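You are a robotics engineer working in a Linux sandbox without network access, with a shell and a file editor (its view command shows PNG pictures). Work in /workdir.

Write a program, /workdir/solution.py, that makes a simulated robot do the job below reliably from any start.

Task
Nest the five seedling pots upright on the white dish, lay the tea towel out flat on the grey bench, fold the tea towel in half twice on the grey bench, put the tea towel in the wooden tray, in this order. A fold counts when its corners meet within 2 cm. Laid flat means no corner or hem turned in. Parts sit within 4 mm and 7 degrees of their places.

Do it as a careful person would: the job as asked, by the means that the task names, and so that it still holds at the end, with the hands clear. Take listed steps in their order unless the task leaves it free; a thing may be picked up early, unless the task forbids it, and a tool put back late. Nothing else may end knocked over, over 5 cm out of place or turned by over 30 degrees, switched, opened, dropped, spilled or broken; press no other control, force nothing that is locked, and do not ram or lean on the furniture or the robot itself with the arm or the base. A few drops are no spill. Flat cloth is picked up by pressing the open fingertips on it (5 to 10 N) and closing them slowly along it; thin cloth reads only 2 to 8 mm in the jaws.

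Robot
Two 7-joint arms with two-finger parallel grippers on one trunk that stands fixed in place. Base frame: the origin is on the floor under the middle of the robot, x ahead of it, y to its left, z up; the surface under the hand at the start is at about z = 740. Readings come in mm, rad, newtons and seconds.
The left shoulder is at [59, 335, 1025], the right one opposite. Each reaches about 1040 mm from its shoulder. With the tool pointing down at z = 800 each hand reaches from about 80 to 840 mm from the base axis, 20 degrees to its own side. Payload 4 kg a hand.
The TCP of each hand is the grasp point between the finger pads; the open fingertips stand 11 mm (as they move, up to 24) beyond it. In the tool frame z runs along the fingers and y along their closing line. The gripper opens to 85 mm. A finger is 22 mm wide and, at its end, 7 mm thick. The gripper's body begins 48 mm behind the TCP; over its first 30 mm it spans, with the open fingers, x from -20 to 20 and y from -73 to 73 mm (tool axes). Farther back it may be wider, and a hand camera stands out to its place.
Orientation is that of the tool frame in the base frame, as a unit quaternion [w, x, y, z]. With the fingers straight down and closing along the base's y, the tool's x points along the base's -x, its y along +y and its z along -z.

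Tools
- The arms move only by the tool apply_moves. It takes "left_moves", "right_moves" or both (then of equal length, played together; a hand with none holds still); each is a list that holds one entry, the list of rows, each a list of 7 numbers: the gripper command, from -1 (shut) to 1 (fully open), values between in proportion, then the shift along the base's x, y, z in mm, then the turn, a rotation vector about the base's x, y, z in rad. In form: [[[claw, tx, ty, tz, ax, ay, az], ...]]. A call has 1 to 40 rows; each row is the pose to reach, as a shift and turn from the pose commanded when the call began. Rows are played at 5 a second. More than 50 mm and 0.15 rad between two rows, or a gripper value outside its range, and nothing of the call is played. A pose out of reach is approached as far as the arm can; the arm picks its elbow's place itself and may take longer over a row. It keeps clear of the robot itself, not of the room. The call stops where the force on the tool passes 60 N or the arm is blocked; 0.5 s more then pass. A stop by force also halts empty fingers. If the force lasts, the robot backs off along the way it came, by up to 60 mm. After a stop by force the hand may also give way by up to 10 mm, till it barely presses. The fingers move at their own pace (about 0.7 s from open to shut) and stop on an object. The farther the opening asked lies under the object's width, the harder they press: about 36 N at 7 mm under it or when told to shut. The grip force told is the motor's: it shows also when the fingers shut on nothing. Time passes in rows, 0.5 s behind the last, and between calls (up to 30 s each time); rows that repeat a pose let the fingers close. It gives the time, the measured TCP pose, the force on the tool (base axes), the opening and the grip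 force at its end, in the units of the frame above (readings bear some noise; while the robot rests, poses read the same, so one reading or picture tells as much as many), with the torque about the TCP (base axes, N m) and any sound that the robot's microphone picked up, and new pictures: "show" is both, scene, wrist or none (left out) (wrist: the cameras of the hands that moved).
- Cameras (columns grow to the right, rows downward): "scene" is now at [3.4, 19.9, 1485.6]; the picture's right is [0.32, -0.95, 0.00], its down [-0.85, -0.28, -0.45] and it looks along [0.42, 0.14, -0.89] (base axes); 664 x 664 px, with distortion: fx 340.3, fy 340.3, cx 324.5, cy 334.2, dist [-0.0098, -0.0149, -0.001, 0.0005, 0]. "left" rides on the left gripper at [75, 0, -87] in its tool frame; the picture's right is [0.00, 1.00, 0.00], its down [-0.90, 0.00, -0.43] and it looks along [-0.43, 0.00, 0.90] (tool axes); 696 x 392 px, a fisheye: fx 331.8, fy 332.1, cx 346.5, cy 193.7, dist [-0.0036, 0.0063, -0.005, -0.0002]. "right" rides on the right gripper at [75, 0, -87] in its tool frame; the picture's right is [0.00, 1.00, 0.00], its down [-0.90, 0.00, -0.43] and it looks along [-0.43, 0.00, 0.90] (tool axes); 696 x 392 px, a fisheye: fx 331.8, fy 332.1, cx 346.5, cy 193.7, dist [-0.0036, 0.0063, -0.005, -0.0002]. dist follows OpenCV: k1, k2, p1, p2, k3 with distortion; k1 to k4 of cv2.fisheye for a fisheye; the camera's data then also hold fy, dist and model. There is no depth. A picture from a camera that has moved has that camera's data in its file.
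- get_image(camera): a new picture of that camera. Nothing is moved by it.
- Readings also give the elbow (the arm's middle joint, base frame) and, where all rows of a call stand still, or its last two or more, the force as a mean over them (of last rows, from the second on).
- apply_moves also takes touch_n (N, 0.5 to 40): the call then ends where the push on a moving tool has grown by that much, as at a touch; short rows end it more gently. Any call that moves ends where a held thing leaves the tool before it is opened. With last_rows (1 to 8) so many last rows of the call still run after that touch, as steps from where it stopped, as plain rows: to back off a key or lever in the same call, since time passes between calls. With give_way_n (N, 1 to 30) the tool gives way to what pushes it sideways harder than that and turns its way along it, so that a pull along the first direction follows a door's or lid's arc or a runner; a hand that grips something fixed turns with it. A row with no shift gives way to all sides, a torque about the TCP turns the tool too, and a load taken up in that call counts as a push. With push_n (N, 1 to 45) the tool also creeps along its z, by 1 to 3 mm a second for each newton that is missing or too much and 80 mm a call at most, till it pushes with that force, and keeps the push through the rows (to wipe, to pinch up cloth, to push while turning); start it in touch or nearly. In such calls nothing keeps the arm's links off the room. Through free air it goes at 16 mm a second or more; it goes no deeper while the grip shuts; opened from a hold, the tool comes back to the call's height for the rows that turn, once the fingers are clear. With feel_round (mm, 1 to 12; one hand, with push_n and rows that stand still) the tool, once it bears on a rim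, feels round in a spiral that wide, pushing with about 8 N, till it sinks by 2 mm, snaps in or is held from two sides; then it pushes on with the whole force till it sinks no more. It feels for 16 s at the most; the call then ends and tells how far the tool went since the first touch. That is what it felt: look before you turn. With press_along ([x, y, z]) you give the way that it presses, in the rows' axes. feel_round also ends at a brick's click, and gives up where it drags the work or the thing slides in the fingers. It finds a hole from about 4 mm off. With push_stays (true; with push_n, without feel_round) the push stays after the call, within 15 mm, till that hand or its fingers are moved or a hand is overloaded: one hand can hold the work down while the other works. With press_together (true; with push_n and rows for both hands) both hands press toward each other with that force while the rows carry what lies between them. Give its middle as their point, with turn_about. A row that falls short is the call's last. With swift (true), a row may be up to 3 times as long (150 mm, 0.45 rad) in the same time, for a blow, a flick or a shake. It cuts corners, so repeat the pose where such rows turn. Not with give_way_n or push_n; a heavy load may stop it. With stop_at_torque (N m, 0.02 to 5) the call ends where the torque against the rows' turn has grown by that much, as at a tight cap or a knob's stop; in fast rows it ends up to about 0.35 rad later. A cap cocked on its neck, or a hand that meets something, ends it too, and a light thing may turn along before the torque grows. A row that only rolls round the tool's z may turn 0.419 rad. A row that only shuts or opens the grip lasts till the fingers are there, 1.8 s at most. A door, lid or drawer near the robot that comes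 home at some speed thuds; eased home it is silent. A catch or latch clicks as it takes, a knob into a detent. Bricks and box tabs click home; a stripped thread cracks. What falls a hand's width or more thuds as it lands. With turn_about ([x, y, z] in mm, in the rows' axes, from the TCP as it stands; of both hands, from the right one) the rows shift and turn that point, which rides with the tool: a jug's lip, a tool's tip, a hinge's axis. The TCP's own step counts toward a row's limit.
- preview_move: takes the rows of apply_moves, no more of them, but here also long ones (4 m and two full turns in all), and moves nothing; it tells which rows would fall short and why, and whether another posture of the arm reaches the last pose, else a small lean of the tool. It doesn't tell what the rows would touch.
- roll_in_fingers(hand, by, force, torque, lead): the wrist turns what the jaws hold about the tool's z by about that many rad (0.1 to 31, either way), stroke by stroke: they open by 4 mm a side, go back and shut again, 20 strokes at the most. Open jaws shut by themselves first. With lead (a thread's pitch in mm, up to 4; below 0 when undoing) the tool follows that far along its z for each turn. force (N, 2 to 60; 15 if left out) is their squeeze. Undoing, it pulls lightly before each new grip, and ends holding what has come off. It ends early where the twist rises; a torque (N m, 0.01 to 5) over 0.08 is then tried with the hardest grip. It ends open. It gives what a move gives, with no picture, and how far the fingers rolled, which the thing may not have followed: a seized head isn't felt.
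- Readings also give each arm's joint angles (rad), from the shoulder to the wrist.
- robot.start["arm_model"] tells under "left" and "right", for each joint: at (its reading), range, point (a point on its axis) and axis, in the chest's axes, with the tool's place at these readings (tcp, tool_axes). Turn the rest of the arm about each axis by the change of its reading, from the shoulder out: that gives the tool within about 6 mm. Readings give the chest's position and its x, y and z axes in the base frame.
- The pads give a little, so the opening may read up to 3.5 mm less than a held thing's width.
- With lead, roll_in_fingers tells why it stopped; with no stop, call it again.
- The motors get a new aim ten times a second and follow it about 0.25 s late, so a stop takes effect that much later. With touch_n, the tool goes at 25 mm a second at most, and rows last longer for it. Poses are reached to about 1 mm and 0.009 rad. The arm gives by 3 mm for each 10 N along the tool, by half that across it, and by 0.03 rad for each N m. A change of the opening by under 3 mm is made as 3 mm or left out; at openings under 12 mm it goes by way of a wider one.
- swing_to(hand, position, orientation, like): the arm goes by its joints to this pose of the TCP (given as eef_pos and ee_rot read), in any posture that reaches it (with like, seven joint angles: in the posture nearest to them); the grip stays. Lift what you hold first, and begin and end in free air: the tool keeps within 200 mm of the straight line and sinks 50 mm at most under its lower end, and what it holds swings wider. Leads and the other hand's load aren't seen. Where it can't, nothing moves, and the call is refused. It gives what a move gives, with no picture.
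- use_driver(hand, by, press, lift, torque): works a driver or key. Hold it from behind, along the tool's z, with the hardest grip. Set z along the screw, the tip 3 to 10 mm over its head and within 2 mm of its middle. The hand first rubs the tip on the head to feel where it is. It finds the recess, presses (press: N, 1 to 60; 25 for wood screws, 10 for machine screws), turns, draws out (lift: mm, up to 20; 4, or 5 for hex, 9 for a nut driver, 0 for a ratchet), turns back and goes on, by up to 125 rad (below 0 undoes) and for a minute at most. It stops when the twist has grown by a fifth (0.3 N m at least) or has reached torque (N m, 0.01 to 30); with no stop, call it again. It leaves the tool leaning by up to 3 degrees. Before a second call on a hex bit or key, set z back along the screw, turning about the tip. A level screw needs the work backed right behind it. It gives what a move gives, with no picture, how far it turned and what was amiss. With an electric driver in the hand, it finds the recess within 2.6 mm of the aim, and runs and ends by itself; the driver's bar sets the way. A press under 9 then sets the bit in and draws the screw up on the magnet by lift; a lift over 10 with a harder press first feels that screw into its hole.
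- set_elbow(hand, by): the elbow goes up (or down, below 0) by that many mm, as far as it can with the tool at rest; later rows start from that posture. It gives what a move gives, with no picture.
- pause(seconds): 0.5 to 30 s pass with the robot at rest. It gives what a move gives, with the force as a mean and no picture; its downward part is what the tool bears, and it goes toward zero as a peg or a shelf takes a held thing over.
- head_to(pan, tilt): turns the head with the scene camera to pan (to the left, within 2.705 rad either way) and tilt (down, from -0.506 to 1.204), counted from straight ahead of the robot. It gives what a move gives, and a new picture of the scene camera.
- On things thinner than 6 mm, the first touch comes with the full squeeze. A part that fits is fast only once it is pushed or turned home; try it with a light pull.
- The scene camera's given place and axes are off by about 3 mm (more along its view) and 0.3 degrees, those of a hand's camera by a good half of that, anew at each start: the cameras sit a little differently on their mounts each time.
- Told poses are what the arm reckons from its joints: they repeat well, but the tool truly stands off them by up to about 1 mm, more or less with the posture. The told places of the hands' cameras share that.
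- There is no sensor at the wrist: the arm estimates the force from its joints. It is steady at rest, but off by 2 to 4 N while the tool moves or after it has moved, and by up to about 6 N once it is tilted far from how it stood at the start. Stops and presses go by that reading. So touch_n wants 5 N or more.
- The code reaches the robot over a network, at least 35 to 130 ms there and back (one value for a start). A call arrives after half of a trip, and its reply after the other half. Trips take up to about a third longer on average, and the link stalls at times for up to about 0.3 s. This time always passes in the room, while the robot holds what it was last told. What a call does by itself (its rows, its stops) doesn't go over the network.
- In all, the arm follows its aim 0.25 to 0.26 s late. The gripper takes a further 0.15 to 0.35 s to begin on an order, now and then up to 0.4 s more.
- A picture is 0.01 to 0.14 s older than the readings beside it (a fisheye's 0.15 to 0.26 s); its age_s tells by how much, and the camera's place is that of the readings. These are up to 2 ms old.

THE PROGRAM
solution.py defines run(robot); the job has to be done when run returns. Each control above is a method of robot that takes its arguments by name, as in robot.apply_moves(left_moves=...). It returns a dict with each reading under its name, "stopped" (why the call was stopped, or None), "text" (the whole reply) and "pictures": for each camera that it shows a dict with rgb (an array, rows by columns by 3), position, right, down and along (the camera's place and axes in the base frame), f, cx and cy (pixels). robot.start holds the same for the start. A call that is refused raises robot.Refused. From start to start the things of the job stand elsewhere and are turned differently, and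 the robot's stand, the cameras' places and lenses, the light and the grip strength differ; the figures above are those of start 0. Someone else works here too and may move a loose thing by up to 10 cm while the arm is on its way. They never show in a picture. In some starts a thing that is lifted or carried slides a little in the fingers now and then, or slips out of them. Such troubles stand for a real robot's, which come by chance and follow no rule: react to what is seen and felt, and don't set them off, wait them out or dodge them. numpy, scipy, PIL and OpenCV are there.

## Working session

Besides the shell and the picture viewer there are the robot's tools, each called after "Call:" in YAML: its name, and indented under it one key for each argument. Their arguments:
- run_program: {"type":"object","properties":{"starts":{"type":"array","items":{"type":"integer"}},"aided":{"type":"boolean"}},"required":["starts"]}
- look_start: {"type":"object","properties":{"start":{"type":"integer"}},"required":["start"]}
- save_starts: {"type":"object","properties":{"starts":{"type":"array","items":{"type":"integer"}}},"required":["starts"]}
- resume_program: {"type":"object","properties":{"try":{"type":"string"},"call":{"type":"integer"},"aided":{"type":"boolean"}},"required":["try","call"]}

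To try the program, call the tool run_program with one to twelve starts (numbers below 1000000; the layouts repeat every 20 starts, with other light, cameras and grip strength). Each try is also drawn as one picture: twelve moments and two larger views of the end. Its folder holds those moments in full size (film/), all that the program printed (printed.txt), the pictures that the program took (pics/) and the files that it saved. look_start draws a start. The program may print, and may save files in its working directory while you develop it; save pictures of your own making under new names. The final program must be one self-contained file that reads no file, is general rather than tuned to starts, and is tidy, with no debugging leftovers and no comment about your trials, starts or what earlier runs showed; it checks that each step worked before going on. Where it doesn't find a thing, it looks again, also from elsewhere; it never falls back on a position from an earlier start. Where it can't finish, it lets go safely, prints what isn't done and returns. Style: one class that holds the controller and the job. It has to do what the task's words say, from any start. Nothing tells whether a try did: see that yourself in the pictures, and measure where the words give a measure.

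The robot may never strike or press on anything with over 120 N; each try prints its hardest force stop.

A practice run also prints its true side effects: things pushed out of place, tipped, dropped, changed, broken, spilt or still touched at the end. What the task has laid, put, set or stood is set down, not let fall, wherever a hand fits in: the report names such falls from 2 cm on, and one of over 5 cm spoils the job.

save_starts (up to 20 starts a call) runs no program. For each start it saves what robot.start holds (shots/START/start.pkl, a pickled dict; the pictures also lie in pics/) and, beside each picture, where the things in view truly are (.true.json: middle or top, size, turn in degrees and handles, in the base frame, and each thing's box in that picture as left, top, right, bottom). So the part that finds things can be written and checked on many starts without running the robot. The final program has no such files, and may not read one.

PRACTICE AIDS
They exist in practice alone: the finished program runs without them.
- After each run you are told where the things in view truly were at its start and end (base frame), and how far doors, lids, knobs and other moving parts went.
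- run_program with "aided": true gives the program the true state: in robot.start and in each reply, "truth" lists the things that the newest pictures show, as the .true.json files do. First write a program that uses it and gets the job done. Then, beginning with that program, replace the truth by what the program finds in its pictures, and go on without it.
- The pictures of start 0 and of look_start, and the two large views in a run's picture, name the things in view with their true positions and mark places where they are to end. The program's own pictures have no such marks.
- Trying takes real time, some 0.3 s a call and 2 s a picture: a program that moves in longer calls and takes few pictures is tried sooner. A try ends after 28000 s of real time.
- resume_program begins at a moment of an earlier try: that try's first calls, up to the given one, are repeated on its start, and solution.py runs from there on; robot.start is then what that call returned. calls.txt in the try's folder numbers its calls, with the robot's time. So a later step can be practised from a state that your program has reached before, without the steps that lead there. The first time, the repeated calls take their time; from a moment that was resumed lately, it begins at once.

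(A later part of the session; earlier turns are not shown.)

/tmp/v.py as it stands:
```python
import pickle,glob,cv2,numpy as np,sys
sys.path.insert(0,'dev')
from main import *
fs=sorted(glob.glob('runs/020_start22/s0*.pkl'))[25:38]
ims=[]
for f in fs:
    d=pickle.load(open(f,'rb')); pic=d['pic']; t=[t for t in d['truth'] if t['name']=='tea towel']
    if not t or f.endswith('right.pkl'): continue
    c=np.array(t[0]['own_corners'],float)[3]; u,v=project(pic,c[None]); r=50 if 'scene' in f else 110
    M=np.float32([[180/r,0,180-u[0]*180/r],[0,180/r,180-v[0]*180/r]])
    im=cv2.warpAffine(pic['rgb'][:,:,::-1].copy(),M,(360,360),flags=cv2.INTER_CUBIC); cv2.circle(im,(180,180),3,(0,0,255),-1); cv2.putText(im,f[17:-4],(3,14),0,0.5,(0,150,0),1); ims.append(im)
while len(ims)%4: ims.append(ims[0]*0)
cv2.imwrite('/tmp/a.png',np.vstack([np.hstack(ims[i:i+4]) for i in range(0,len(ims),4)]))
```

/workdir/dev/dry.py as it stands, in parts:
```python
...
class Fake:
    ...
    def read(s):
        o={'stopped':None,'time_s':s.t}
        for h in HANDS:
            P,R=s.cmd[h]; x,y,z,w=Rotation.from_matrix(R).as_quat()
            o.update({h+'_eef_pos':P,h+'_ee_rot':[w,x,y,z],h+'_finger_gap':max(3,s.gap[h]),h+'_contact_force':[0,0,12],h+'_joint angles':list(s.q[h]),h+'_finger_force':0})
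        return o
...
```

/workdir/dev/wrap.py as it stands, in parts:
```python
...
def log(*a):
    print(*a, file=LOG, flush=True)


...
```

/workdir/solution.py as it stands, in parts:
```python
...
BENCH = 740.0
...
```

```bash
cd /workdir; python dev/t_d.py | sed -E "s/\.0([+-])/\1/g; s/\.0j/j/g; s/\[\('.*\)\]//; s/\[.*\]//" | cut -c1-90
```

```text
019 0 1 W (-1+6j, 1+1j) ang 0.5 shear -0.3  0.25   222.3 295.7
019 10 1 W (2+5j, 0+5j) ang 0.9 shear -0.4  0.00   200.2 226.7
019 12 1 W (6+3j, 14+5j) ang 1.6 shear -0.7  -0.50   13.3 21.4
019 13 -1 B (<0.0, 1-1j) ang -0.3 shear -0.4  -0.75   9.85 19.0
019 19 1 B (3+1j, 2+5j) ang -0.1 shear 0.4  -0.50   135.3 188.1
019 2 1 W (3+10j, 0+10j) ang 0.3 shear -1.0  -2.00   46.8 59.2
019 3 1 W (2+9j, 2+6j) ang 1.6 shear -1.1  -0.75   25.2 42.1
019 4 1 B (3+1j, 1+4j) ang 0.7 shear 0.3  -0.25   198.5 281.5
019 9 1 W (0+2j, 2+6j) ang 0.3 shear -0.4  2.50   12.4 16.2
020 20 1 B (75+43j, 6+42j) ang 1.1 shear -1.5  20.2   209.7 153.5
020 21 1 B (1+11j, 3+6j) ang 0.9 shear -1.8  -1.05   175.3 182.2
020 22 1 W (8-9j, 56+31j) ang 0.7 shear -0.1  8.50   199.4 232.6
020 23 1 W (2+6j, 1+6j) ang -0.2 shear -1.2  -1.50   107.2 216.7
020 25 1 W (1+4j, 2+3j) ang -0.1 shear -0.5  0.25   177.9 205.7
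020 33 1 W (4+5j, 2+13j) ang 1.7 shear -1.4  0.00   138.0 151.6
021 43 1 B (2+1j, 2+2j) ang 0.8 shear -0.1  0.25   139.4 163.1
021 44 -1 W (0-7j, 2-6j) ang -0.5 shear 0.9  0.75   129.8 170.4
021 49 1 B (0+4j, 2-1j) ang 0.1 shear -0.2  -0.25   15.1 24.0
021 50 1 B (0+7j, 3+7j) ang 0.9 shear -1.0  0.00   36.2 26.2
021 52 1 W (1+5j, 1+2j) ang -0.1 shear -0.1  -2.75   13.0 23.9
021 53 1 W (2-1j, 19+19j) ang 0.2 shear -2.1  4.50   31.6 25.5
022 60 1 B (5+2j, 2+0j) ang -0.1 shear 0.2  1.00   17.9 -
022 62 1 B (3+0j, 4-1j) ang 0.5 shear 0.5  1.75   13.6 18.9
022 62 1 W (2-1j, 18+2j) ang 0.7 shear -0.0  3.25   15.6 21.8
022 63 -1 W (2-4j, -15-20j) ang -9.9 shear 2.9  3.00   29.8 -
022 64 1 B (4+1j, <0.0) ang 0.1 shear 0.5  -0.25   25.6 -
022 68 1 B (-2+2j, 2+1j) ang -0.1 shear 0.2  0.27   - -
022 68 1 W (3-1j, 2+0j) ang -0.1 shear -0.1  0.11   18.4 -
022 69 1 W (3+1j, 4+0j) ang -0.5 shear 0.4  0.25   34.7 -
022 71 -1 W (0-5j, 2-7j) ang -1.2 shear 1.0  -2.00   40.3 -
022 72 1 B (2+2j, 1+1j) ang -0.5 shear 0.3  1.75   39.4 -
022 75 1 B (1+3j, 6+2j) ang 0.3 shear -0.1  1.75   18.0 -
022 75 1 W (5+1j, 5+7j) ang 0.5 shear -0.0  2.00   22.5 -
022 79 1 B (0+0j, 5-1j) ang -1.2 shear 0.5  2.75   13.5 -
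023 80 -1 W (3-6j, 6-8j) ang -0.5 shear 0.7  -0.50   21.0 16.1
023 80 -1 B (15-13j, 2-5j) ang -0.9 shear 2.4  -3.00   31.4 41.1
023 81 -1 W (-3+1j, -12+1j) ang -1.9 shear 0.4  -1.31   9.49 -
023 82 1 B (2+3j, 3+1j) ang 0.5 shear 0.1  1.50   12.1 18.7
023 83 -1 W (1-9j, 3-6j) ang -1.3 shear 0.9  -0.75   21.2 36.7
023 83 1 W (0+4j, 4+2j) ang -0.6 shear -0.7  -1.50   13.9 18.4
023 84 -1 B (1-5j, 3-4j) ang -0.5 shear 0.5  0.25   48.8 41.3
023 88 -1 B (1-7j, 3-7j) ang -0.7 shear 1.0  0.74   60.9 -
023 90 1 B (2+2j, 0+0j) ang -0.3 shear 0.1  -1.50   18.2 16.8
023 94 -1 W (2-6j, 2-7j) ang -1.1 shear 1.1  1.96   19.0 15.5
023 97 1 B (3+2j, 2+1j) ang 0.8 shear 0.5  -0.75   30.9 23.8
023 97 -1 B (4-9j, 9-10j) ang -1.7 shear 1.7  -2.75   35.0 25.1
025 100 -1 W (2-5j, 0-7j) ang -0.6 shear 1.0  1.00   22.8 38.6
025 100 -1 B (1-6j, 2-5j) ang -1.6 shear 1.5  -0.75   16.1 16.2
025 101 1 B (5+4j, -2+3j) ang 0.5 shear 0.5  1.28   19.7 20.8
025 102 1 B (0+2j, 3+1j) ang -0.7 shear 0.1  -0.25   28.0 21.5
025 102 1 W (5-4j, 0+2j) ang 3.0 shear 1.7  -2.00   44.0 45.8
025 103 1 B (<90.0, 0+0j) ang -0.1 shear -0.1  1.25   12.2 32.6
025 104 -1 W (1-4j, 2-8j) ang -1.3 shear 1.0  1.00   16.8 18.2
025 104 1 W (1+1j, 2+2j) ang -0.9 shear 0.3  0.25   27.5 44.8
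025 109 1 B (1+1j, 1-2j) ang 0.1 shear 0.4  -1.25   15.6 43.4
025 112 1 B (2+5j, 4+12j) ang 1.2 shear -1.1  0.75   55.9 -
025 113 -1 W (2-10j, 3-4j) ang -1.9 shear 1.5  -1.50   9.90 9.00
025 117 1 B (8+5j, 0+5j) ang -0.2 shear 0.1  -0.50   20.6 18.0
026 120 1 W (2+5j, -1+3j) ang -0.2 shear 0.1  2.00   64.8 -
026 121 -1 W (1-5j, -5-21j) ang -0.9 shear 1.1  5.22   35.4 -
026 122 -1 W (2-7j, -1-5j) ang -1.5 shear 1.2  1.00   72.7 -
026 123 -1 B (6-44j, 70-33j) ang 0.2 shear 0.6  -10.2   - -
026 123 1 W (1+4j, 2+3j) ang -0.3 shear 0.2  -0.25   12.5 28.5
026 124 1 B (3+2j, 2+0j) ang 0.2 shear 0.3  0.00   9.22 30.1
026 124 1 W (1+2j, -3+1j) ang 0.5 shear 0.5  0.25   20.1 -
026 128 -1 W (1-7j, 2-6j) ang -0.7 shear 0.9  -1.10   24.0 16.1
026 129 -1 W (3-6j, 2-7j) ang -2.0 shear 2.1  -0.75   14.0 18.6
026 129 1 W (5+0j, 23+9j) ang -0.1 shear 0.2  2.25   21.5 26.3
026 130 1 B (1+3j, 5+4j) ang 0.1 shear -0.6  5.25   26.1 40.6
026 132 1 B (<180.0, 2-3j) ang 0.2 shear 0.3  -1.25   28.6 60.2
026 132 -1 W (-1-12j, 3-7j) ang -0.6 shear 0.3  -0.75   176.8 -
026 133 -1 W (1-11j, 1-8j) ang -2.2 shear 1.7  -2.75   15.6 32.4
026 134 -1 W (1-7j, 2-8j) ang -0.4 shear 1.2  1.23   17.0 11.3
026 137 -1 W (1-6j, 1-6j) ang -0.9 shear 0.9  1.00   38.3 -
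026 137 1 W (3+3j, -3+2j) ang 0.3 shear 0.4  0.75   51.6 -
027 140 -1 W (0-3j, 1-6j) ang -0.6 shear 1.0  -0.25   25.5 -
027 140 -1 B (1-6j, 1-7j) ang -0.5 shear 1.1  -1.75   51.6 -
027 141 -1 W (3-8j, 3-7j) ang -1.2 shear 1.5  -1.36   55.5 -
027 142 -1 W (2-8j, 3-4j) ang -0.5 shear 1.4  -0.50   20.6 -
027 143 1 W (2+2j, 17+18j) ang 0.4 shear -0.9  4.00   27.6 -
027 144 -1 W (3-6j, 2-4j) ang -1.5 shear 2.0  -1.50   35.4 26.3
027 148 -1 W (2-3j, -1-6j) ang -1.5 shear 0.9  2.41   56.1 -
027 149 -1 W (1-7j, 2-8j) ang -1.3 shear 1.0  -0.25   11.0 -
027 150 -1 W (4-6j, 0-6j) ang -1.0 shear 1.5  2.00   23.7 19.4
027 150 -1 B (2-5j, 3-4j) ang -0.7 shear 0.8  -0.75   14.6 21.1
027 152 -1 W (1-6j, 2-7j) ang -0.1 shear 0.6  -2.25   22.4 26.2
027 153 -1 W (-1-8j, 1-6j) ang -0.8 shear 1.6  -1.00   44.0 41.4
027 153 -1 B (2-10j, -1-12j) ang -0.9 shear 2.1  -1.00   29.7 26.0
027 154 -1 W (0-8j, 2-9j) ang -1.4 shear 1.7  -0.39   11.2 -
```

```bash
cd /workdir; for v in 6 7 8 9 10; do echo "v$v $(stat -c %y dev/main_v$v.py | cut -c12-16)"; grep -A12 "def fold_once" dev/main_v$v.py | sed -n 3,10p | cut -c1-170; done; for r in 018 019 020 021 022 023 025; do stat -c "%n %y" $(ls -d runs/${r}_* | head -1) | cut -c1-40; done; ls runs/020_start21 | grep -v pkl
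```

```text
v6 09:53
        far, near = ({hand: corner.at for hand, corner in hems[way].items()} for way in (1, -1))
        axis = unit(sum(far.values()) - sum(near.values()))
        middle = np.mean([*far.values(), *near.values()])
        half = abs(far["left"] + near["left"] - far["right"] - near["right"]) / 4 - 22
        shy = np.clip((95 + middle.imag + half - self.dish.imag) / 130, 0, 0.3)
        self.pinch({hand: (middle + 1j * SIDE[hand] * half * axis, INWARD[hand] + np.angle(axis), 1j * axis * shy * (hand == "left"))
                    for hand in HANDS}, 50)
        low, high = self.room()
v7 10:47
        far, near = ({hand: corner.at for hand, corner in hems[way].items()} for way in (1, -1))
        axis = unit(sum(far.values()) - sum(near.values()))
        middle = np.mean([*far.values(), *near.values()])
        half = abs(far["left"] + near["left"] - far["right"] - near["right"]) / 4 - 22
        shy = np.clip((95 + middle.imag + half - self.dish.imag) / 130, 0, 0.3)
        self.pinch({hand: (middle + 1j * SIDE[hand] * half * axis, INWARD[hand] + np.angle(axis), 1j * axis * shy * (hand == "left"))
                    for hand in HANDS}, 50)
        low, high = self.room()
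v8 11:41
        far, near = ({hand: corner.at for hand, corner in hems[way].items()} for way in (1, -1))
        axis = unit(sum(far.values()) - sum(near.values()))
        middle = np.mean([*far.values(), *near.values()])
        half = abs(far["left"] + near["left"] - far["right"] - near["right"]) / 4 - 22
        shy = np.clip((95 + middle.imag + half - self.dish.imag) / 130, 0, 0.3)
        self.pinch({hand: (middle + 1j * SIDE[hand] * half * axis, INWARD[hand] + np.angle(axis), 1j * axis * shy * (hand == "left"))
                    for hand in HANDS}, 50)
        low, high = self.room()
v9 14:44
        far, near = ({hand: corner.at for hand, corner in hem.items()} for hem in hems)
        axis = unit(sum(far.values()) - sum(near.values()))
        middle = np.mean([*far.values(), *near.values()])
        half = abs(far["left"] + near["left"] - far["right"] - near["right"]) / 4 - 22
        shy = np.clip((95 + middle.imag + half - self.dish.imag) / 130, 0, 0.3)
        self.pinch({hand: (middle + 1j * SIDE[hand] * half * axis, INWARD[hand] + np.angle(axis), 1j * axis * shy * (hand == "left"))
                    for hand in HANDS}, 50)
        low, high = self.room()
v10 15:36
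        far, near = ({hand: corner.at for hand, corner in hem.items()} for hem in hems)
        axis = unit(sum(far.values()) - sum(near.values()))
        middle = np.mean([*far.values(), *near.values()])
        half = abs(far["left"] + near["left"] - far["right"] - near["right"]) / 4 - 22
        shy = np.clip((95 + middle.imag + half - self.dish.imag) / 130, 0, 0.3)
        self.pinch({hand: (middle + 1j * SIDE[hand] * half * axis, INWARD[hand] + np.angle(axis), 1j * axis * shy * (hand == "left"))
                    for hand in HANDS}, 50)
        low, high = self.room()
runs/018_start0 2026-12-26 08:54:03.6152
runs/019_start0 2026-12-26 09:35:00.4752
runs/020_start20 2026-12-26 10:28:20.175
runs/021_start40 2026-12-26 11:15:49.767
runs/022_start60 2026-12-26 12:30:26.567
runs/023_start80 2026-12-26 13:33:38.795
runs/025_start100 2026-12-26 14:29:15.63
calls.txt
film
film.png
log.txt
pics
printed.txt
solution.py
```

```bash
cd /workdir; cat dev/qset.py dev/qfeat.py dev/qview.py; nproc
```

```text
"""labelled survey_quarter pictures"""
import sys,re,glob,pickle; sys.path.insert(0,'dev')
import numpy as np
from main import *
def load(pats=('runs/02[0-5]_start*',)):
    S=[]
    for d in sorted(sum(map(glob.glob,pats),[])):
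        try: L=open(d+'/log.txt').read().splitlines()
        except OSError: continue
        for i,l in enumerate(L):
            if l.startswith('RES1'):
                white='True' in l
                m=next(re.match(r'\s+s\d+_\w+ (\[\[.*\]\]) open',x) for x in L[i::-1] if re.match(r'\s+s\d+_\w+ (\[\[.*\]\]) open',x))
                c=np.array(eval(m[1]))
                top,bottom=(sorted(k,key=lambda j:c[j,1]) for k in (([1,2],[0,3]) if white else ([0,3],[1,2])))
                order=[top[1],bottom[1],bottom[0],top[0]]
            m=re.match(r'\s+(s\d+_survey_quarter_\d+_(left|right))',l)
            if m:
                D=pickle.load(open(f'{d}/{m[1]}.pkl','rb'))
                T={t['name']:t for t in D['truth']}
                if 'tea towel' not in T or D['pic']['position'][2]<1030: continue
                c=np.array(T['tea towel']['own_corners'],float)[order]
                if c[0,2]<c[3,2]: c=c[::-1]
                z=c[:,0]+1j*c[:,1]
                if abs(z[:,None]-z).max()>70: continue
                hand=m[2]; st=D['state']
                w,x,y,zz=st[hand+'_ee_rot']; R=Rotation.from_quat([x,y,zz,w]); tip=np.array(st[hand+'_eef_pos'])+24*R.apply([0,0,1])
                cam=R.apply([1,0,0]); side=-unit(complex(*cam[:2])); axis=side/(1j*SIDE[hand])
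                middle=complex(*tip[:2])-30*axis+5*side
                S.append(dict(name=d[5:8]+' '+d.split('start')[1]+' '+m[1][1:4]+hand[0],pic=D['pic'],white=white,c=c,hand=hand,axis=axis,middle=middle,z=BENCH+(11 if hand=='left' else 17),spread=abs(z[:,None]-z).max(),
                   spread3=np.linalg.norm(c[:,None]-c,axis=2).max()))
    return S
if __name__=='__main__':
    S=load()
    for s in S:
        pic=s['pic']=with_layers(s['pic']); white=s['white']; axis=s['axis']
        window=(-30,225,-20,FOLDED_WIDTH+20)
        guess=s['middle']+axis*(FOLDED_LENGTH/2-HEM[white]-97.5)
        s['fit']=find_stripes(pic,level(s['z']),5,FOLDED_WIDTH,window,guess,45,np.angle(-axis)+np.arange(-4,5)*0.05)
        for k in ('colour',): pic.pop(k)
    pickle.dump(S,open('/tmp/qset.pkl','wb')); print(len(S))
import sys,pickle; sys.path.insert(0,'dev')
import numpy as np, cv2
from main import *
S=pickle.load(open('/tmp/qset.pkl','rb'))
def feats(s):
    pic=s['pic']; end,back,q=s['fit']; white=s['white']
    cells=grid(-75,235,-50,200,1.0)
    blue=sample(pic,'blue',level(s['z'])(end+back*cells))>0.5
    U,V=cells.real[:,0],cells.imag[0]
    ends=[]
    for k in range(5):
        row=blue[abs(U-k*PERIOD)<=4].mean(0)>0.4
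        lab,_=ndimage.label(row); own=V[lab==np.bincount(lab[row],minlength=1).argmax()]
        ends.append((own.min()-.5,own.max()+.5))
    ends=np.array(ends)
    ob=ndimage.binary_opening(blue,np.ones((5,1)))
    reach=np.where(ob,V-0.5,99).min(1)
    far=reach[(U>-HEM[white]-10)&(U<-HEM[white]+70)].min(); near=reach[(U>-HEM[white]+150)].min()
    return ends,far,near
if __name__=='__main__':
  for s in sorted(S,key=lambda s:(s['hand'],s['spread'])):
    ends,far,near=feats(s); end,back,q=s['fit']
    c=s['c']; z=(c[:,0]+1j*c[:,1]); o=(z-z[0])/-back
    t=(z[0]-end)/back+HEM[s['white']]
    print('%-14s%s %2.0f %2.0f'%(s['name'],'BW'[s['white']],s['spread'],s['spread3']),' '.join('%3.0f%+3.0fj'%(x.real,x.imag) for x in o[1:]),'| top %3.0f%+3.0fj q%.2f'%(t.real,t.imag-ends[0,0],q),'w',(ends[:,1]-ends[:,0]).astype(int),'o',(ends[:,0]-ends[0,0]).astype(int),'fr %3.0f %3.0f'%(ends[0,0]-far,ends[3,0]-near))
import sys,pickle; sys.path.insert(0,'dev')
import numpy as np, cv2
from main import *
S=pickle.load(open('/tmp/qset.pkl','rb'))
sel=[s for s in S if eval(sys.argv[1])]
ims=[]
for s in sel:
    pic=dict(s['pic']); pic['c']=pic['rgb'].astype(np.float32); end,back,q=s['fit']
    cells=grid(-65,255,-45,195,1.25)
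    im=np.clip(np.nan_to_num(sample(pic,'c',level(s['z'])(end+back*cells))),0,255).astype(np.uint8)[:,:,::-1].copy()
    for k,c in enumerate(s['c']):
        p=(complex(*c[:2])-end)/back; cv2.circle(im,(int((p.imag+45)/1.25),int((p.real+65)/1.25)),1,[(0,0,255),(0,200,0),(0,200,255),(255,0,255)][k],-1)
    cv2.putText(im,s['name']+' %.0f'%s['spread'],(4,250),0,.45,(0,120,0),2); ims.append(im)
while len(ims)%8: ims.append(ims[0]*0)
cv2.imwrite('/tmp/a.png',np.vstack([np.hstack(ims[i:i+8]) for i in range(0,len(ims),8)])); print(len(sel))
2
```

```bash
cd /workdir; python - <<'E'
s=open('dev/qset.py').read()
s=s.replace("runs/02[0-5]_start*","runs/0[23][0-9]_start*")
s=s.replace("            m=re.match(r'\\s+(s\\d+_survey_quarter","            if l.startswith('== survey_quarter'): stage=l.split()[-1]\n            m=re.match(r'\\s+(s\\d+_survey_quarter")
s=s.replace("z=BENCH+(11 if hand=='left' else 17)","z=BENCH+(11 if (hand=='left' if d<'runs/026' else stage=='RES2') else 17)")
s=s.replace("if abs(z[:,None]-z).max()>70: continue","if abs(z[:,None]-z).max()>90: continue")
open('dev/qset.py','w').write(s)
E
grep -h "== survey_quarter" runs/026_start123/log.txt runs/025_start100/log.txt | head; python dev/qset.py; python dev/qfeat.py | grep -E "^02[67]" | cut -c1-150
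```

```text
== survey_quarter RES2
== survey_quarter RES3
== survey_quarter left
== survey_quarter right
== survey_quarter left
== survey_quarter right
156
026 124 045r  B  3  6  -2 -0j  -3 +0j  -3 +0j | top  -2 +2j q0.93 w [131 142 157 161 161] o [  0  -9 -15 -14 -13] fr   8   0
026 124 048r  B  9  9  -2 +0j  -4 -1j  -6 +6j | top -46 +3j q0.57 w [ 78 131 141 146 251] o [   0  -46  -49  -53 -117] fr  46  12
026 124 040r  B  9 10  -1 +1j  -1 +3j  -0 -6j | top  -1 +1j q0.96 w [149 155 162 167 171] o [ 0  0 -1 -1 -2] fr   3   1
026 128 046r  W  9 17   1 +5j   6 +4j   9 +3j | top   4 +1j q0.80 w [140 149 154 157 126] o [  0  -5  -8 -12 -15] fr  17   8
026 124 037r  B  9 10  -2 +4j  -2 +6j  -1 -3j | top  -1 +2j q0.98 w [167 165 162 169 171] o [ 0  0 -1 -1 -2] fr   5   1
026 134 072r  W 10 12   7 -1j   5 -1j  10 -1j | top   2 +3j q0.77 w [156 162 159 157 251] o [  0  -2  -2   0 -57] fr   3   8
027 149 113r  W 11 12   1 +8j   1 +4j   2 -3j | top   1 +1j q0.97 w [167 170 170 171 156] o [ 0 -2 -2 -2 -2] fr   6   4
027 154 041r  W 11 11   8 +8j   3 +5j   6 +1j | top   4 -1j q0.88 w [164 166 168 170  84] o [ 0 -1 -3 -4 -4] fr  10   4
026 134 069r  W 11 13   7 -1j   6 -2j  11 -3j | top   2 -2j q0.80 w [159 161 158 155   1] o [ 0 -2 -2  1  6] fr   2   9
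026 123 102r  W 11 12  -3 -2j  -2 +7j   0 -4j | top  -1 +1j q0.96 w [167 169 171 169 145] o [ 0  0 -1  0 -1] fr   5   5
026 134 075r  W 12 14   7 -3j   5 -2j  11 -4j | top -44-20j q0.48 w [ 80  94 160  24 251] o [   0   -8  -72   30 -125] fr  53  56
026 123 099r  W 13 13  -2 -0j  -2 +8j   1 -4j | top  -1 +1j q0.96 w [169 169 170 169 148] o [ 0  0 -1  0  0] fr   6   5
027 154 042r  W 13 13   5+12j   2 +9j   3 +5j | top   3 +1j q0.83 w [161 165 166 167  34] o [ 0 -1 -3 -6 -5] fr  11   6
026 129 040r  W 14 14  -3+13j  -2 +7j   3 +7j | top   2 -1j q0.93 w [158 163 166 159 142] o [ 0 -2 -4 -4 -4] fr  10   4
026 129 045r  W 14 16   5 +9j   7 +7j  13 +6j | top   4 +7j q0.83 w [143 151 155 158 120] o [  0  -4  -8 -11  -7] fr  12   6
026 129 037r  W 14 14  -3+14j  -1 +8j   3 +8j | top   2 +0j q0.94 w [161 164 165 161 149] o [ 0 -3 -4 -5 -4] fr  10   3
027 144 126r  W 14 26  -0 -3j   0 -4j  13 -7j | top   4 -4j q0.95 w [159 162 162 160 156] o [  0  -6 -12 -13 -15] fr   0   2
027 150 097r  B 14 15  -3+14j  -4+11j   3 +1j | top  -0 +0j q0.96 w [160 166 166 163 160] o [ 0 -1 -2 -2  0] fr  11   4
027 142 032r  W 14 17  -4+13j  -4 -0j  -0 -1j | top  50+51j q0.73 w [251 167 165 164 162] o [ 0 52 52 50 48] fr -40   9
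027 150 096r  B 15 15  -4+14j  -8+12j  -1 +3j | top  -1 +2j q0.97 w [165 167 169 170 171] o [ 0 -1 -3 -4 -5] fr  12   5
026 133 060r  W 15 21   2+11j  -8+13j  -3+12j | top   3 -2j q0.86 w [148 156 158 164 116] o [ 0 -3 -4 -4 -4] fr  13   5
026 133 057r  W 16 21   2+12j  -9+13j  -2+13j | top   4 +0j q0.87 w [155 159 160 164 125] o [ 0 -4 -5 -5 -5] fr  14   5
026 128 049r  W 16 23   7 -5j  14 -3j  15 -4j | top  18-28j q0.60 w [ 59  80  46 154 159] o [  0 -13  28 -77 -83] fr  53   6
026 128 043r  W 16 16  -3+16j   3+15j   6+14j | top   2 -0j q0.82 w [151 149 154 153 127] o [ 0  0 -4 -6 -8] fr  17  10
026 134 067r  W 17 18   1+15j  -7+15j  -2+10j | top   1 -1j q0.92 w [150 158 163 169 145] o [ 0 -3 -5 -7 -9] fr  15   4
027 153 044r  W 17 18 -11 +5j   2 -5j   5 +4j | top   1 -3j q0.91 w [159 154 154 163 163] o [ 0 -1 -3 -6 -8] fr  11   8
027 150 065r  W 17 18  -2+11j  10+10j  14+10j | top   0 +3j q0.86 w [153 155 156 157 111] o [  0  -5  -9 -12 -15] fr  13   4
026 134 064r  W 17 18   1+15j  -7+16j  -2+10j | top   1 -0j q0.93 w [154 160 165 170 147] o [  0  -4  -7  -9 -12] fr  15   4
027 152 036r  W 18 21  -3 +1j   7-14j   6 -1j | top  -1 +3j q0.89 w [158 159 157 151  78] o [ 0  0 -1 -2 -4] fr   2   2
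026 129 095r  W 18 22  -8 +8j   8 +1j   9 +2j | top   3-33j q0.51 w [ 33  49  51  85 123] o [  0   0   8 -73 -77] fr  53  11
026 129 042r  W 19 21   0+18j   3+13j   9+16j | top   2 -1j q0.88 w [151 149 152 154 137] o [  0  -3  -7 -10 -12] fr  16   7
026 124 118r  W 19 19  -0 +3j   3+10j   6 -9j | top -47 +1j q0.75 w [163 162 162 143 251] o [  0   0   1   0 -52] fr   9   4
027 150 064r  W 19 21  -4+17j   8+15j  12+15j | top   1 +3j q0.79 w [146 153 155 153 100] o [  0  -5  -9 -10 -11] fr  16   6
026 124 115r  W 20 20  -1 +4j   2+11j   5 -9j | top   2 +2j q0.92 w [168 165 164 164 145] o [0 0 0 0 0] fr   9   7
027 150 100r  B 20 21  -2 +8j  -2 +8j  16 -2j | top   0 +1j q0.86 w [158 156 154 153  96] o [ 0 -1 -1  0  4] fr  11  15
027 142 031r  W 21 21  -5+20j  -7+11j  -3+12j | top  -0 +3j q0.90 w [156 160 164 167 134] o [ 0 -3 -6 -8 -9] fr  16   5
027 150 062r  W 21 21  -2+14j  13 +6j  16 +4j | top   3 +2j q0.71 w [158 159 161 159 130] o [  0  -4  -9 -12 -12] fr  14   4
027 150 099r  B 21 21  -1+13j  -1+12j  15 +0j | top   1 +1j q0.85 w [150 153 153 149 139] o [0 0 0 1 5] fr  11  15
027 153 088r  B 21 23  -2+20j   7+10j  10+19j | top   0 -0j q0.81 w [143 136 142 147 148] o [ 0  2 -5 -7 -8] fr  18  20
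026 129 048r  W 21 31   5-12j   8-14j  14-16j | top  59+43j q-0.07 w [251  11  10  27  59] o [ 0 65 87 58 65] fr -150  11
026 129 087r  W 21 22 -21 +6j  -7+15j  -6+11j | top   2 -3j q0.94 w [155 159 163 169 158] o [ 0 -3 -5 -7 -7] fr  15   5
026 129 090r  W 22 22 -21 +7j  -8+15j  -7+12j | top   1 -2j q0.93 w [ 83  85 161 167 173] o [ 0 -3 -5 -6 -9] fr  15   5
026 130 055r  B 22 22 -21 +7j -18 +7j  -9 +5j | top  -2-95j q0.75 w [ 48  78 173 171 167] o [   0 -110 -115 -108 -101] fr 111   0
027 152 032r  W 22 22   3 +4j   8-13j  11-17j | top   1 -2j q0.89 w [163 158 157 158  88] o [ 0  1  0 -1  1] fr   4   1
027 150 061r  W 24 25   1+15j  19+10j  22 +8j | top   3 +2j q0.78 w [155 152 148 130 111] o [ 0 -1 -3 -5 -7] fr  15  23
026 128 041r  W 24 24   2+24j   5+22j   9+19j | top   9-28j q0.68 w [ 61  83 151 157 110] o [  0 -22 -26 -30 -36] fr  49  12
026 128 038r  W 24 24   2+24j   6+22j  10+20j | top  10-90j q0.68 w [ 58  82 152 158 110] o [   0  -84  -91  -95 -100] fr 113  12
027 140 039r  W 25 26  -2+18j -10+23j  -7+18j | top  -2 +2j q0.89 w [152 155 161 167 126] o [ 0 -3 -6 -8 -9] fr  20   4
027 153 087r  B 26 28  -3+20j   6+11j   8+25j | top   2 -3j q0.81 w [127 138 140 150 149] o [ 0  1 -4 -6 -4] fr  26  19
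026 130 044r  B 26 26 -16+19j -12+19j  -3 -4j | top  -5 +3j q0.96 w [171 187 182 178 173] o [  0 -16 -12  -8  -3] fr  16   0
027 152 035r  W 26 26  -3 +6j   7-18j   7 -0j | top  -1 -1j q0.88 w [158 159 157 150  80] o [ 0  0  0  0 -3] fr   4   2
026 129 092r  W 26 29 -20 +8j   4+15j   6+12j | top   2 -2j q0.81 w [139 146 144 144 127] o [ 0 -3 -4 -4 -2] fr  16  15
027 144 125r  W 26 26  -2+17j  -2+15j  11 -6j | top   3 +0j q0.86 w [164 164 157 148 136] o [ 0 -4 -6 -5 -3] fr  16   8
026 130 052r  B 27 28 -23+14j -20+15j -12+13j | top  -3 +4j q0.88 w [148 162 174 171 166] o [  0 -13 -20 -13  -5] fr  19   0
026 130 047r  B 27 27 -16+19j -13+18j  -3 -4j | top  -4 +4j q0.97 w [167 183 181 177 173] o [  0 -16 -12  -8  -3] fr  16   0
026 129 098r  W 27 28  -6-16j   6-23j   7-26j | top   8+18j q0.34 w [ 38  44  42  39 123] o [  0  45  58  69 -32] fr   0 101
026 123 107r  W 27 30  -6+15j   6+27j   5+26j | top  -1 +3j q0.80 w [141 144 148 151 125] o [ 0 -3 -5 -7 -8] fr  28  26
027 143 076r  W 28 30 -23-15j -18 +2j -22 -6j | top   2 -1j q0.96 w [168 170 168 173 153] o [ 0 -1  0  0  0] fr   0   0
027 152 033r  W 28 28   6 -4j  10-20j  14-24j | top   2 -3j q0.87 w [169 163 160 158 110] o [ 0  1  0 -1  0] fr   0   0
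026 123 104r  W 28 31  -6+13j   4+28j   2+28j | top  -1 +2j q0.78 w [141 145 148 151 125] o [ 0 -3 -5 -7 -7] fr  29  26
026 132 043r  B 29 29 -15+24j  -8+15j  -8+12j | top  -2 -1j q0.96 w [154 176 173 172 172] o [  0 -20 -17 -14 -10] fr  20   0
026 132 046r  B 29 29 -15+25j -10+15j  -8+11j | top  -4 -1j q0.93 w [153 173 173 172 171] o [  0 -19 -16 -13  -8] fr  19   0
027 153 084r  B 30 30  -5+24j   1 -2j   7 -3j | top   0 -2j q0.95 w [164 168 172 170 172] o [ 0 -3 -9 -9 -9] fr  20   6
026 124 042r  B 30 31  -1 -2j  -2 -1j -11+27j | top  -2 +3j q0.91 w [145 149 156 159 159] o [ 0 -1 -2 -2 -1] fr  23   5
026 123 110r  W 31 31  18-15j  30 -4j  29 -3j | top  19-50j q0.74 w [114 142 145 150 125] o [  0 -28 -32 -36 -37] fr  52  26
026 133 062r  W 32 35  -1+17j -17+27j  -8+31j | top   2 -0j q0.78 w [145 149 151 151  85] o [ 0 -4 -6 -6 -6] fr  26   6
026 133 065r  W 33 38   4-33j   1-25j   7-30j | top -50 +2j q0.25 w [ 97  78  75  52 251] o [  0  22  26  47 -29] fr  29  76
027 153 085r  B 34 34  -2+20j   7-10j  12-11j | top   1 -2j q0.92 w [165 167 167 163 162] o [ 0  0 -3 -4 -3] fr  16   5
027 144 123r  W 35 35 -14+28j -14+33j -11+15j | top  -7+14j q0.87 w [168 171 168 160  73] o [ 0 -2 -2 -2 -2] fr  15  11
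026 121 050r  W 35 36   3+13j  33+13j  35 +6j | top   3 +6j q0.62 w [153 147 135 123  52] o [ 0 -6 -5 -3  2] fr  27  46
027 144 122r  W 35 35 -15+26j -13+33j  -5+13j | top  -3+12j q0.92 w [171 172 171 172 155] o [ 0 -3 -4 -5 -7] fr  18   6
026 121 053r  W 35 36   2+12j  33+12j  35 +7j | top  53 -5j q0.61 w [ 74 142 147  70 124] o [  0 -10 -16 -15 -12] fr  20  43
026 137 038r  W 38 38  -1+11j  34 +2j  35 -1j | top   3 +1j q0.59 w [152 139  69  63  53] o [0 0 0 0 2] fr  26  48
026 137 041r  W 39 40 -10 +6j  18+29j  22+28j | top  84-127j q-0.16 w [ 20  17  15  14 251] o [  0  27  -8  -3 -56] fr  56  53
026 130 049r  B 41 41 -26+31j -23+33j -10+16j | top  -5 +4j q0.95 w [152 174 174 170 166] o [  0 -24 -20 -13  -6] fr  27   0
027 153 043r  W 41 42 -15+35j   0 -3j   2 +7j | top   1 -2j q0.83 w [160 155 160 161 134] o [ 0 -1 -3 -3 -3] fr  33  14
026 133 068r  W 42 47   1-42j  -1-38j   4-42j | top -53 -1j q0.24 w [ 90  73  75  48 251] o [  0  23  22  47 -32] fr  32  79
027 153 041r  W 44 44 -18+36j  -3 +4j   2 -2j | top   1 -3j q0.88 w [166 168 168 164 158] o [ 0 -2 -4 -4 -7] fr  33  10
027 153 040r  W 44 44 -19+37j  -2 +3j   3 -2j | top   0 -2j q0.85 w [168 167 168 165 119] o [ 0 -1 -3 -3 -5] fr  35  13
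027 140 088r  B 50 50  -1+12j  13-27j  19-33j | top   0 -1j q0.92 w [180 174 172 168 165] o [ 0  1 -1 -3 -3] fr  11   5
026 137 082r  W 52 52  -1 +7j -29+42j  -3 -1j | top   0 +4j q0.87 w [171 167 158 156 132] o [0 1 3 2 4] fr  38  12
027 140 087r  B 52 52  -2+19j  14-22j  20-28j | top   1 +0j q0.93 w [175 172 171 169 166] o [ 0  0 -1 -2 -4] fr  16   8
027 141 036r  W 55 55   2 +5j  16-43j  23-47j | top   1 -2j q0.87 w [183 175 170 169 105] o [ 0  1  0  0 -2] fr   5   6
027 148 083r  W 56 56  -2+18j  41-11j  44-14j | top   6 -1j q0.59 w [158 144  95  64  56] o [ 0  1 -1 -1 -1] fr  22  46
027 148 084r  W 58 58  -7+20j  32-15j  35-19j | top   6 +2j q0.64 w [136 165 162 153 103] o [ 0 -1 -6 -7 -7] fr  16  15
026 132 048r  B 60 60 -38+47j -24+30j -22+30j | top  -4 -1j q0.84 w [146 148 148 151 155] o [ 0 -2 -3 -3 -2] fr  26  16
027 141 037r  W 64 64  12 -8j  21-56j  28-58j | top  49-54j q0.78 w [ 49 185 187 185 168] o [  0 -52 -56 -61 -53] fr  44   3
026 120 069r  W 65 65 -37+50j -36+54j -35+47j | top   1 +1j q0.70 w [ 71 121 130  98  78] o [  0   1   0 -12   4] fr  51   1
026 122 048r  W 73 73 -12+31j  45 -7j  47-12j | top  57-50j q0.41 w [ 47 153  70 121  62] o [  0 -48  23 -42   3] fr  81  45
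```

```bash
cd /workdir; ls -d runs/018_*; grep -A42 "def fold_again\|def fold_twice" runs/018_start0/solution.py | cut -c1-190 | head -80; for d in runs/018_*; do grep -hE "^(RES|SHUT|HANG|==.*let)" $d/log.txt | sed "s|^|$(basename $d | cut -c1-12) |" | cut -c1-170; done
```

```text
runs/018_start0
runs/018_start10
runs/018_start11
runs/018_start12
runs/018_start13
runs/018_start15
runs/018_start19
runs/018_start2
runs/018_start3
runs/018_start4
runs/018_start8
runs/018_start9
    def fold_again(self, middle, white):
        log("== fold_again")
        self.view_edges(middle)
        c = self.own[:, 0] + 1j * self.own[:, 1]
        top, bottom = (sorted(c[k], key=lambda p: p.imag) for k in (([1, 2], [0, 3]) if white else ([0, 3], [1, 2])))
        crease = sorted(sorted(self.outline(), key=lambda p: p.real)[:2], key=lambda p: p.imag)
        log("RES1", self.index % 3 > 0, rnd(np.array(top) - bottom), "top", rnd(top), "crease", rnd(crease))
        axis = unit(sum(top) - sum(crease))
        g = (39, 45)[self.index % 2]
        d = ((top[0] - bottom[0]) / axis).imag
        inner, goal = {}, {}
        for hand, s in (("left", 30), ("right", 218)):
            p, q = (top[k] + (crease[k] - top[k]) * s / 243 for k in (0, 1))
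            dh = d * (1 - s / 243)
            inner[hand] = p + 1j * axis * (g + max(-dh, 0) - 0.3 * abs(dh))
            goal[hand] = q - 1j * axis * (((inner[hand] - p) / axis).imag + dh - 1) + 1j * axis * dh * 0.7
        gap = int(g + 8 + 0.7 * abs(d))
        self.scoop(inner, axis, gap, 9, 2)
        c1 = self.corners("left")
        log("EXP2", g, gap, "d", rnd(d), "gaps", self.opening("left"), self.opening("right"), "moved", rnd((c1 - c).imag))
        start = {hand: self.place(hand) for hand in HANDS}
        def arc(way):
            self.carry_pairs([self.in_line({h: start[h] + (goal[h] - start[h]) * t for h in HANDS}, BENCH + z, axis) for t, z in way], step=16, hold=2)
        arc([(0.04, 25), (0.25, 75), (0.5, 100)])
        self.look("left"); self.look("scene")
        arc([(0.75, 78), (0.95, 30), (1, 11)])
        self.look("left")
        self.release(1j * axis, 56)
        self.look("left")
        middle = (sum(top) + sum(crease)) / 4 + 88j * axis
        self.view_top("left", middle, axis)
        c2 = self.own[:, 0] + 1j * self.own[:, 1]
        log("RES2", rnd(abs(c2[:, None] - c2).max()), rnd(c2 - top[1]), "static moved", rnd((c2 - c)[c.imag > c.imag.mean()]))
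        return middle, axis, white

    def stow(self, middle, axis, white):
        log("== stow")
        c0 = self.own[:, 0] + 1j * self.own[:, 1]
        a, b = sorted(sorted(self.outline(), key=lambda p: p.imag)[:2], key=lambda p: p.real)
        axis = unit(b - a)
        gap, half, mode = 64, 96, (0, 1, 2, 0)[self.index // 3 % 4]
        at = (a + b) / 2 + 1j * axis * (gap - 9)
        self.scoop({h: at + axis * half * SIDE[h] for h in HANDS}, axis, gap, 8, 4)
018_start0 == let_go <run_path>.Trouble: the towel's second corner does not show
018_start0 == let_go <run_path>.Trouble: both hems of the towel are out of shape
018_start10 RES1 False (5.0+8.0j, 7.0+10.0j) top (620.0-31.0j, 615.0+314.0j) crease (376.0-35.0j, 372.0+306.0j)
018_start10 RES2 76.8 (-10.0-77.0j, 1.0-1.0j, 5.0-5.0j, -3.0-14.0j) static moved (5.0-5.0j, 4.0-4.0j)
018_start10 RES3 2 18.7 (-4.8-53.2j, 1.2+23.4j, 5.5+19.7j, -1.9+10.1j) -> (-0.5-12.0j, -4.4+6.3j, 6.4+2.6j, -1.6+3.1j) in tray 111.8+103.0j
018_start11 == let_go <run_path>.Trouble: both hems of the towel are out of shape
018_start11 == let_go <run_path>.Trouble: a place is out of reach
018_start12 RES1 True (-2.0-4.0j, 3.0-4.0j) top (615.0+63.0j, 619.0+406.0j) crease (375.0+69.0j, 375.0+408.0j)
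018_start12 RES2 26.5 (-6.0-16.0j, -3.0+8.0j, 5.0+6.0j, -1.0+10.0j) static moved (5.0+6.0j, 2.0+6.0j)
018_start12 RES3 2 31.3 (-4.6-18.0j, -1.8+6.0j, 6.2+4.1j, 0.2+8.0j) -> (-6.2-17.1j, -9.6+1.9j, 12.0+2.7j, 3.8+12.5j) in tray 125.7+95.0j
018_start13 RES1 False (7.0+9.0j, 3.0+8.0j) top (619.0+70.0j, 619.0+416.0j) crease (377.0+67.0j, 376.0+410.0j)
018_start13 RES2 26.4 (-11.0-21.0j, -4.0-11.0j, 0.0+3.0j, -3.0-6.0j) static moved (0.0+3.0j, 0.0+2.0j)
018_start13 RES3 0 29.5 (-6.2-12.4j, 0.5-2.2j, 4.3+11.8j, 1.4+2.8j) -> (3.4-16.9j, 0.2-6.6j, -0.8+11.4j, -2.7+12.0j) in tray 104.2+99.1j
018_start15 == let_go <run_path>.Trouble: both hems of the towel are out of shape
018_start15 RES1 True (17.0-5.0j, 72.0+38.0j) top (620.0+42.0j, 616.0+387.0j) crease (378.0+42.0j, 365.0+376.0j)
018_start15 RES2 85.0 (-26.0-16.0j, -16.0+25.0j, 5.0-7.0j, -73.0-38.0j) static moved (5.0-7.0j, <180.0)
018_start15 RES3 0 62.4 (1.6-7.0j, 11.0+34.2j, 32.5+2.5j, -45.0-29.7j) -> (11.3-32.7j, 10.3+7.3j, 9.2+12.2j, -30.8+13.3j) in tray 93.5+98.3j
018_start19 == let_go <run_path>.Trouble: the towel's far hem does not show
018_start19 == let_go <run_path>.Trouble: both hems of the towel are out of shape
018_start2 == let_go <run_path>.Trouble: the towel's second corner does not show
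018_start2 RES1 True (6.0+20.0j, 4.0+3.0j) top (618.0+61.0j, 620.0+391.0j) crease (373.0+47.0j, 375.0+387.0j)
018_start2 RES2 64.8 (-11.0-51.0j, -8.0-14.0j, -1.0+13.0j, -4.0+11.0j) static moved (-1.0+13.0j, 0.0+14.0j)
018_start2 RES3 0 49.6 (-8.6-40.1j, -2.3-3.6j, 7.1+22.7j, 3.9+21.0j) -> (-4.9-16.0j, -4.8-22.3j, 7.1+11.6j, 2.6+26.8j) in tray 119.8+74.0j
018_start3 RES1 True (-1.0+1.0j, 7.0+1.0j) top (618.0+9.0j, 619.0+355.0j) crease (372.0+8.0j, 376.0+351.0j)
018_start3 RES2 8.54 (-1.0-3.0j, 1.0+5.0j, 0.0+3.0j, -7.0+2.0j) static moved (0.0+3.0j, 0.0+3.0j)
018_start3 RES3 0 23.3 (0.8-4.7j, 2.7+3.3j, 1.7+1.3j, -5.3+0.2j) -> (1.6-12.2j, -2.3+2.3j, 2.9-0.9j, -2.2+10.8j) in tray 119.5+98.7j
018_start4 == let_go <run_path>.Trouble: what the hand held slipped out
018_start8 RES1 True (6.0+6.0j, 7.0+5.0j) top (621.0+155.0j, 619.0+499.0j) crease (376.0+152.0j, 374.0+494.0j)
018_start8 RES2 19.4 (-12.0-7.0j, -3.0+6.0j, 4.0+4.0j, -3.0-1.0j) static moved (4.0+4.0j, 4.0+4.0j)
018_start8 RES3 1 42.4 (-8.4-7.6j, 0.5+5.5j, 7.5+3.6j, 0.5-1.5j) -> (0.5-23.5j, -3.1-2.8j, 4.9+7.5j, -2.4+18.8j) in tray 119.0+90.0j
018_start9 RES1 True (4.0-5.0j, 6.0-5.0j) top (621.0-35.0j, 619.0+312.0j) crease (373.0-30.0j, 377.0+312.0j)
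018_start9 RES2 35.2 (2.0+0.0j, -2.0-35.0j, 0.0-2.0j, 5.0-6.0j) static moved (6.0-7.0j, 5.0-6.0j)
018_start9 RES3 1 57.9 (0.3+10.8j, -2.2-24.4j, -1.6+8.7j, 3.5+4.9j) -> (4.6+0.2j, -3.0-30.1j, -5.6+27.7j, 4.1+2.2j) in tray 129.3+82.8j
```

```bash
cd /workdir; cat dev/seq.sh; sh dev/seq.sh runs/027_* 2>&1 | cut -c1-420
```

```text
for d in "$@"; do echo "${d#runs/}: $(grep -E '^==' $d/log.txt | sed -E 's/== //; s/ after call.*//; s/take_lowest\((.).*/T\1/; s/lay_diagonal\(([0-9]+)[^,]*(, (.))?.*/D\1\3/; s/take_peak.*//; s/grab_heap.*/G/; s/spread.*/S/; s/smooth.*//; s/find_hems.*//; s/pinch_hem.*/H/; s/let_go.*Trouble:(.*)/[\1]/; s/let_go.*/[]/; s/fold_once.*/F1/; s/fold_again.*/F2/; s/stow.*/ST/; s/survey.*//; s/nest_pots.*/N/' | tr '\n' ' ' | tr -s ' ')"; done
027_start140: G Tl Tr D569l Tr D555l Tl D520r S F1 F2 [ stopped in row 2 (left hand): the force on the tool passed its limit at 60 N (the readings are from after the stop); the commanded pose is now the measured one] G Tl Tr D567l Tl D571r S F1 F2 [ bad second fold] 
027_start141: G Tl Tr D561l Tl D560r S F1 F2 [ bad second fold] G Tl Tr D560l Tl D558r S [ the towel does not lie flat] 
027_start142: G Tl Tr D567l Tl D583r S F1 F2 ST [ the towel slipped out] G Tl [ the towel slipped out] G Tl Tr Tl D542l Tl D574r S [ a corner of the towel does not show] 
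027_start143: G Tl [ the towel slipped out] G Tl Tr Tl D593l Tl D580r S [ the towel does not lie flat] G Tl Tr D560l Tl D558r S F1 F2 [ a pose is out of reach] 
027_start144: G [ the towel slipped out] G Tl Tr D580l Tl D503r S [ the towel does not lie flat] G Tl [ the towel slipped out] G Tl Tr D548l Tr [ the towel slipped out] G Tl Tr Tl D551l Tl D523r S F1 F2 ST [ done] 
027_start148: G Tl Tr Tl Tr D568l Tl D571r S [ the towel does not lie flat] G [ the towel slipped out] G Tl Tr D550l Tl D570r S F1 F2 [ bad second fold] 
027_start149: G Tl Tr D558l Tl D567r S [ the towel does not lie flat] G Tl Tr Tl D557l Tl D550r S [ the towel does not lie flat] G Tl Tr Tl D558l Tl D569r S F1 F2 [ a pose is out of reach] 
027_start150: G Tl Tr D565l Tl D571r Tl D570r S F1 F2 ST [ done] G Tl Tr D553l Tl D574r S F1 F2 ST [ done] 
027_start152: G Tl Tr D564l Tl D486r S F1 F2 ST [ done] G Tl Tr D569l Tr D576l Tl D547r Tl D565r S [ a corner of the towel does not show] 
027_start153: G Tl Tr D551l Tl D563r S F1 F2 ST [ done] G Tl Tr D570l Tl D556r S F1 F2 ST [ done] 
027_start154: G Tl Tr D556l Tl D556r S F1 F2 ST [ the towel slipped out] G Tl Tr Tl Tr D559l Tl D546r S [ the towel does not lie flat] 
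027_start157: G Tl Tr Tl D582l [ the towel slipped out] G Tl Tr D566l Tl [ the towel does not hang open] G Tl Tr Tl [ the towel does not hang open] G Tl Tr Tl D535l Tl D484r Tl D515r S [ the towel does not lie flat] 
```

```bash
cd /workdir; sh dev/seq.sh runs/026_* 2>&1 | cut -c1-420; python - <<'E'
import re,glob,collections,numpy as np
T=collections.defaultdict(list)
for d in glob.glob('runs/02[5-7]_start*'):
    t=0;cur=None;t0=0
    for l in open(d+'/log.txt'):
        m=re.match(r'(\d+)s/',l)
        if m: t=int(m[1])
        if l.startswith('=='):
            if cur: T[cur].append(t-t0)
            cur=re.match(r'== (\w+)',l)[1]; t0=t
for k,v in T.items(): print(k,len(v),np.median(v),np.mean(v).round(1))
E
```

```text
026_start120: G Tl Tr D570l Tl D586r S [ the towel does not lie flat] G Tl Tr D568l Tl D591r S F1 F2 [ bad second fold] G Tl Tr Tl [ the towel does not hang open] 
026_start121: G Tl Tr Tl Tr D563l Tl D561r S F1 F2 iron ST [ the towel slipped out] G Tl Tr Tl [ the towel does not hang open] G Tl Tr D580l Tr D566l Tr D566l Tl D555r S [ the towel does not lie flat] 
026_start122: G Tl Tr Tl D551l Tl D574r S F1 F2 [ bad second fold] G Tl Tr Tl [ the towel does not hang open] G Tl Tr D565l Tr [ the towel does not hang open] 
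026_start123: G Tl Tr D609l Tl D593r Tl D565r Tl D600r [ no corner of the towel sticks out] G Tl Tr D571l Tl D541r S F1 [ bad first fold] G Tl Tr D546l Tl D581r S F1 F2 iron ST iron sweep [ done] 
026_start124: G Tl Tr D550l Tl D580r S F1 F2 iron ST iron sweep [ done] G Tl [ the towel slipped out] G Tl Tr Tl D591l Tl D561r S F1 F2 sweep ST [ the towel slipped out] 
026_start128: G Tl Tr D566l Tl D520r S F1 F2 iron ST iron sweep [ done] G Tl Tr D557l Tl D541r Tl D531r Tl D535r S [ the towel does not lie flat] 
026_start129: G Tl Tr D553l Tl D586r S F1 F2 iron ST iron sweep [ done] G Tl Tr Tl D567l Tl D595r S F1 F2 sweep ST sweep iron [ done] 
026_start130: G Tl Tr D559l Tl D556r S F1 F2 iron ST iron sweep [ done] G Tl [ the towel slipped out] G Tl [ the towel slipped out] G Tl [ a pose is out of reach] 
026_start132: G Tl Tr D563l Tl D573r S F1 F2 iron ST [ bad second fold] G Tl Tr D572l Tl [ the towel slipped out] G Tl Tr D560l Tl D560r S F1 F2 [ bad second fold] 
026_start133: G Tl [ the towel slipped out] G Tl Tr Tl D568l Tl D563r S F1 F2 sweep ST sweep iron [ done] G Tl Tr Tl Tr D559l Tr D565l Tr D553l [ a pose is out of reach] 
026_start134: G Tl Tr D546l Tl D569r S [ the towel does not lie flat] G Tl Tr D551l Tl D587r S F1 F2 iron ST iron sweep [ done] 
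026_start137: G Tl Tr D548l Tl D570r S F1 F2 sweep ST [ the towel slipped out] G Tl Tr Tl D556l Tl D576r S F1 F2 [ bad second fold] 
grab_heap 97 17.0 20.9
take_lowest 311 34.0 34.3
take_peak 150 0.0 0.0
lay_diagonal 163 30.0 29.4
spread 65 22.0 23.2
smooth 65 28.0 29.2
find_hems 65 4.0 4.2
fold_once 43 30.0 30.1
survey_half 43 2.0 2.0
fold_again 42 35.0 35.2
survey_quarter 68 8.0 14.0
stow 31 37.0 35.5
let_go 61 12.0 15.4
sweep 12 15.0 16.6
iron 16 18.0 18.0
```

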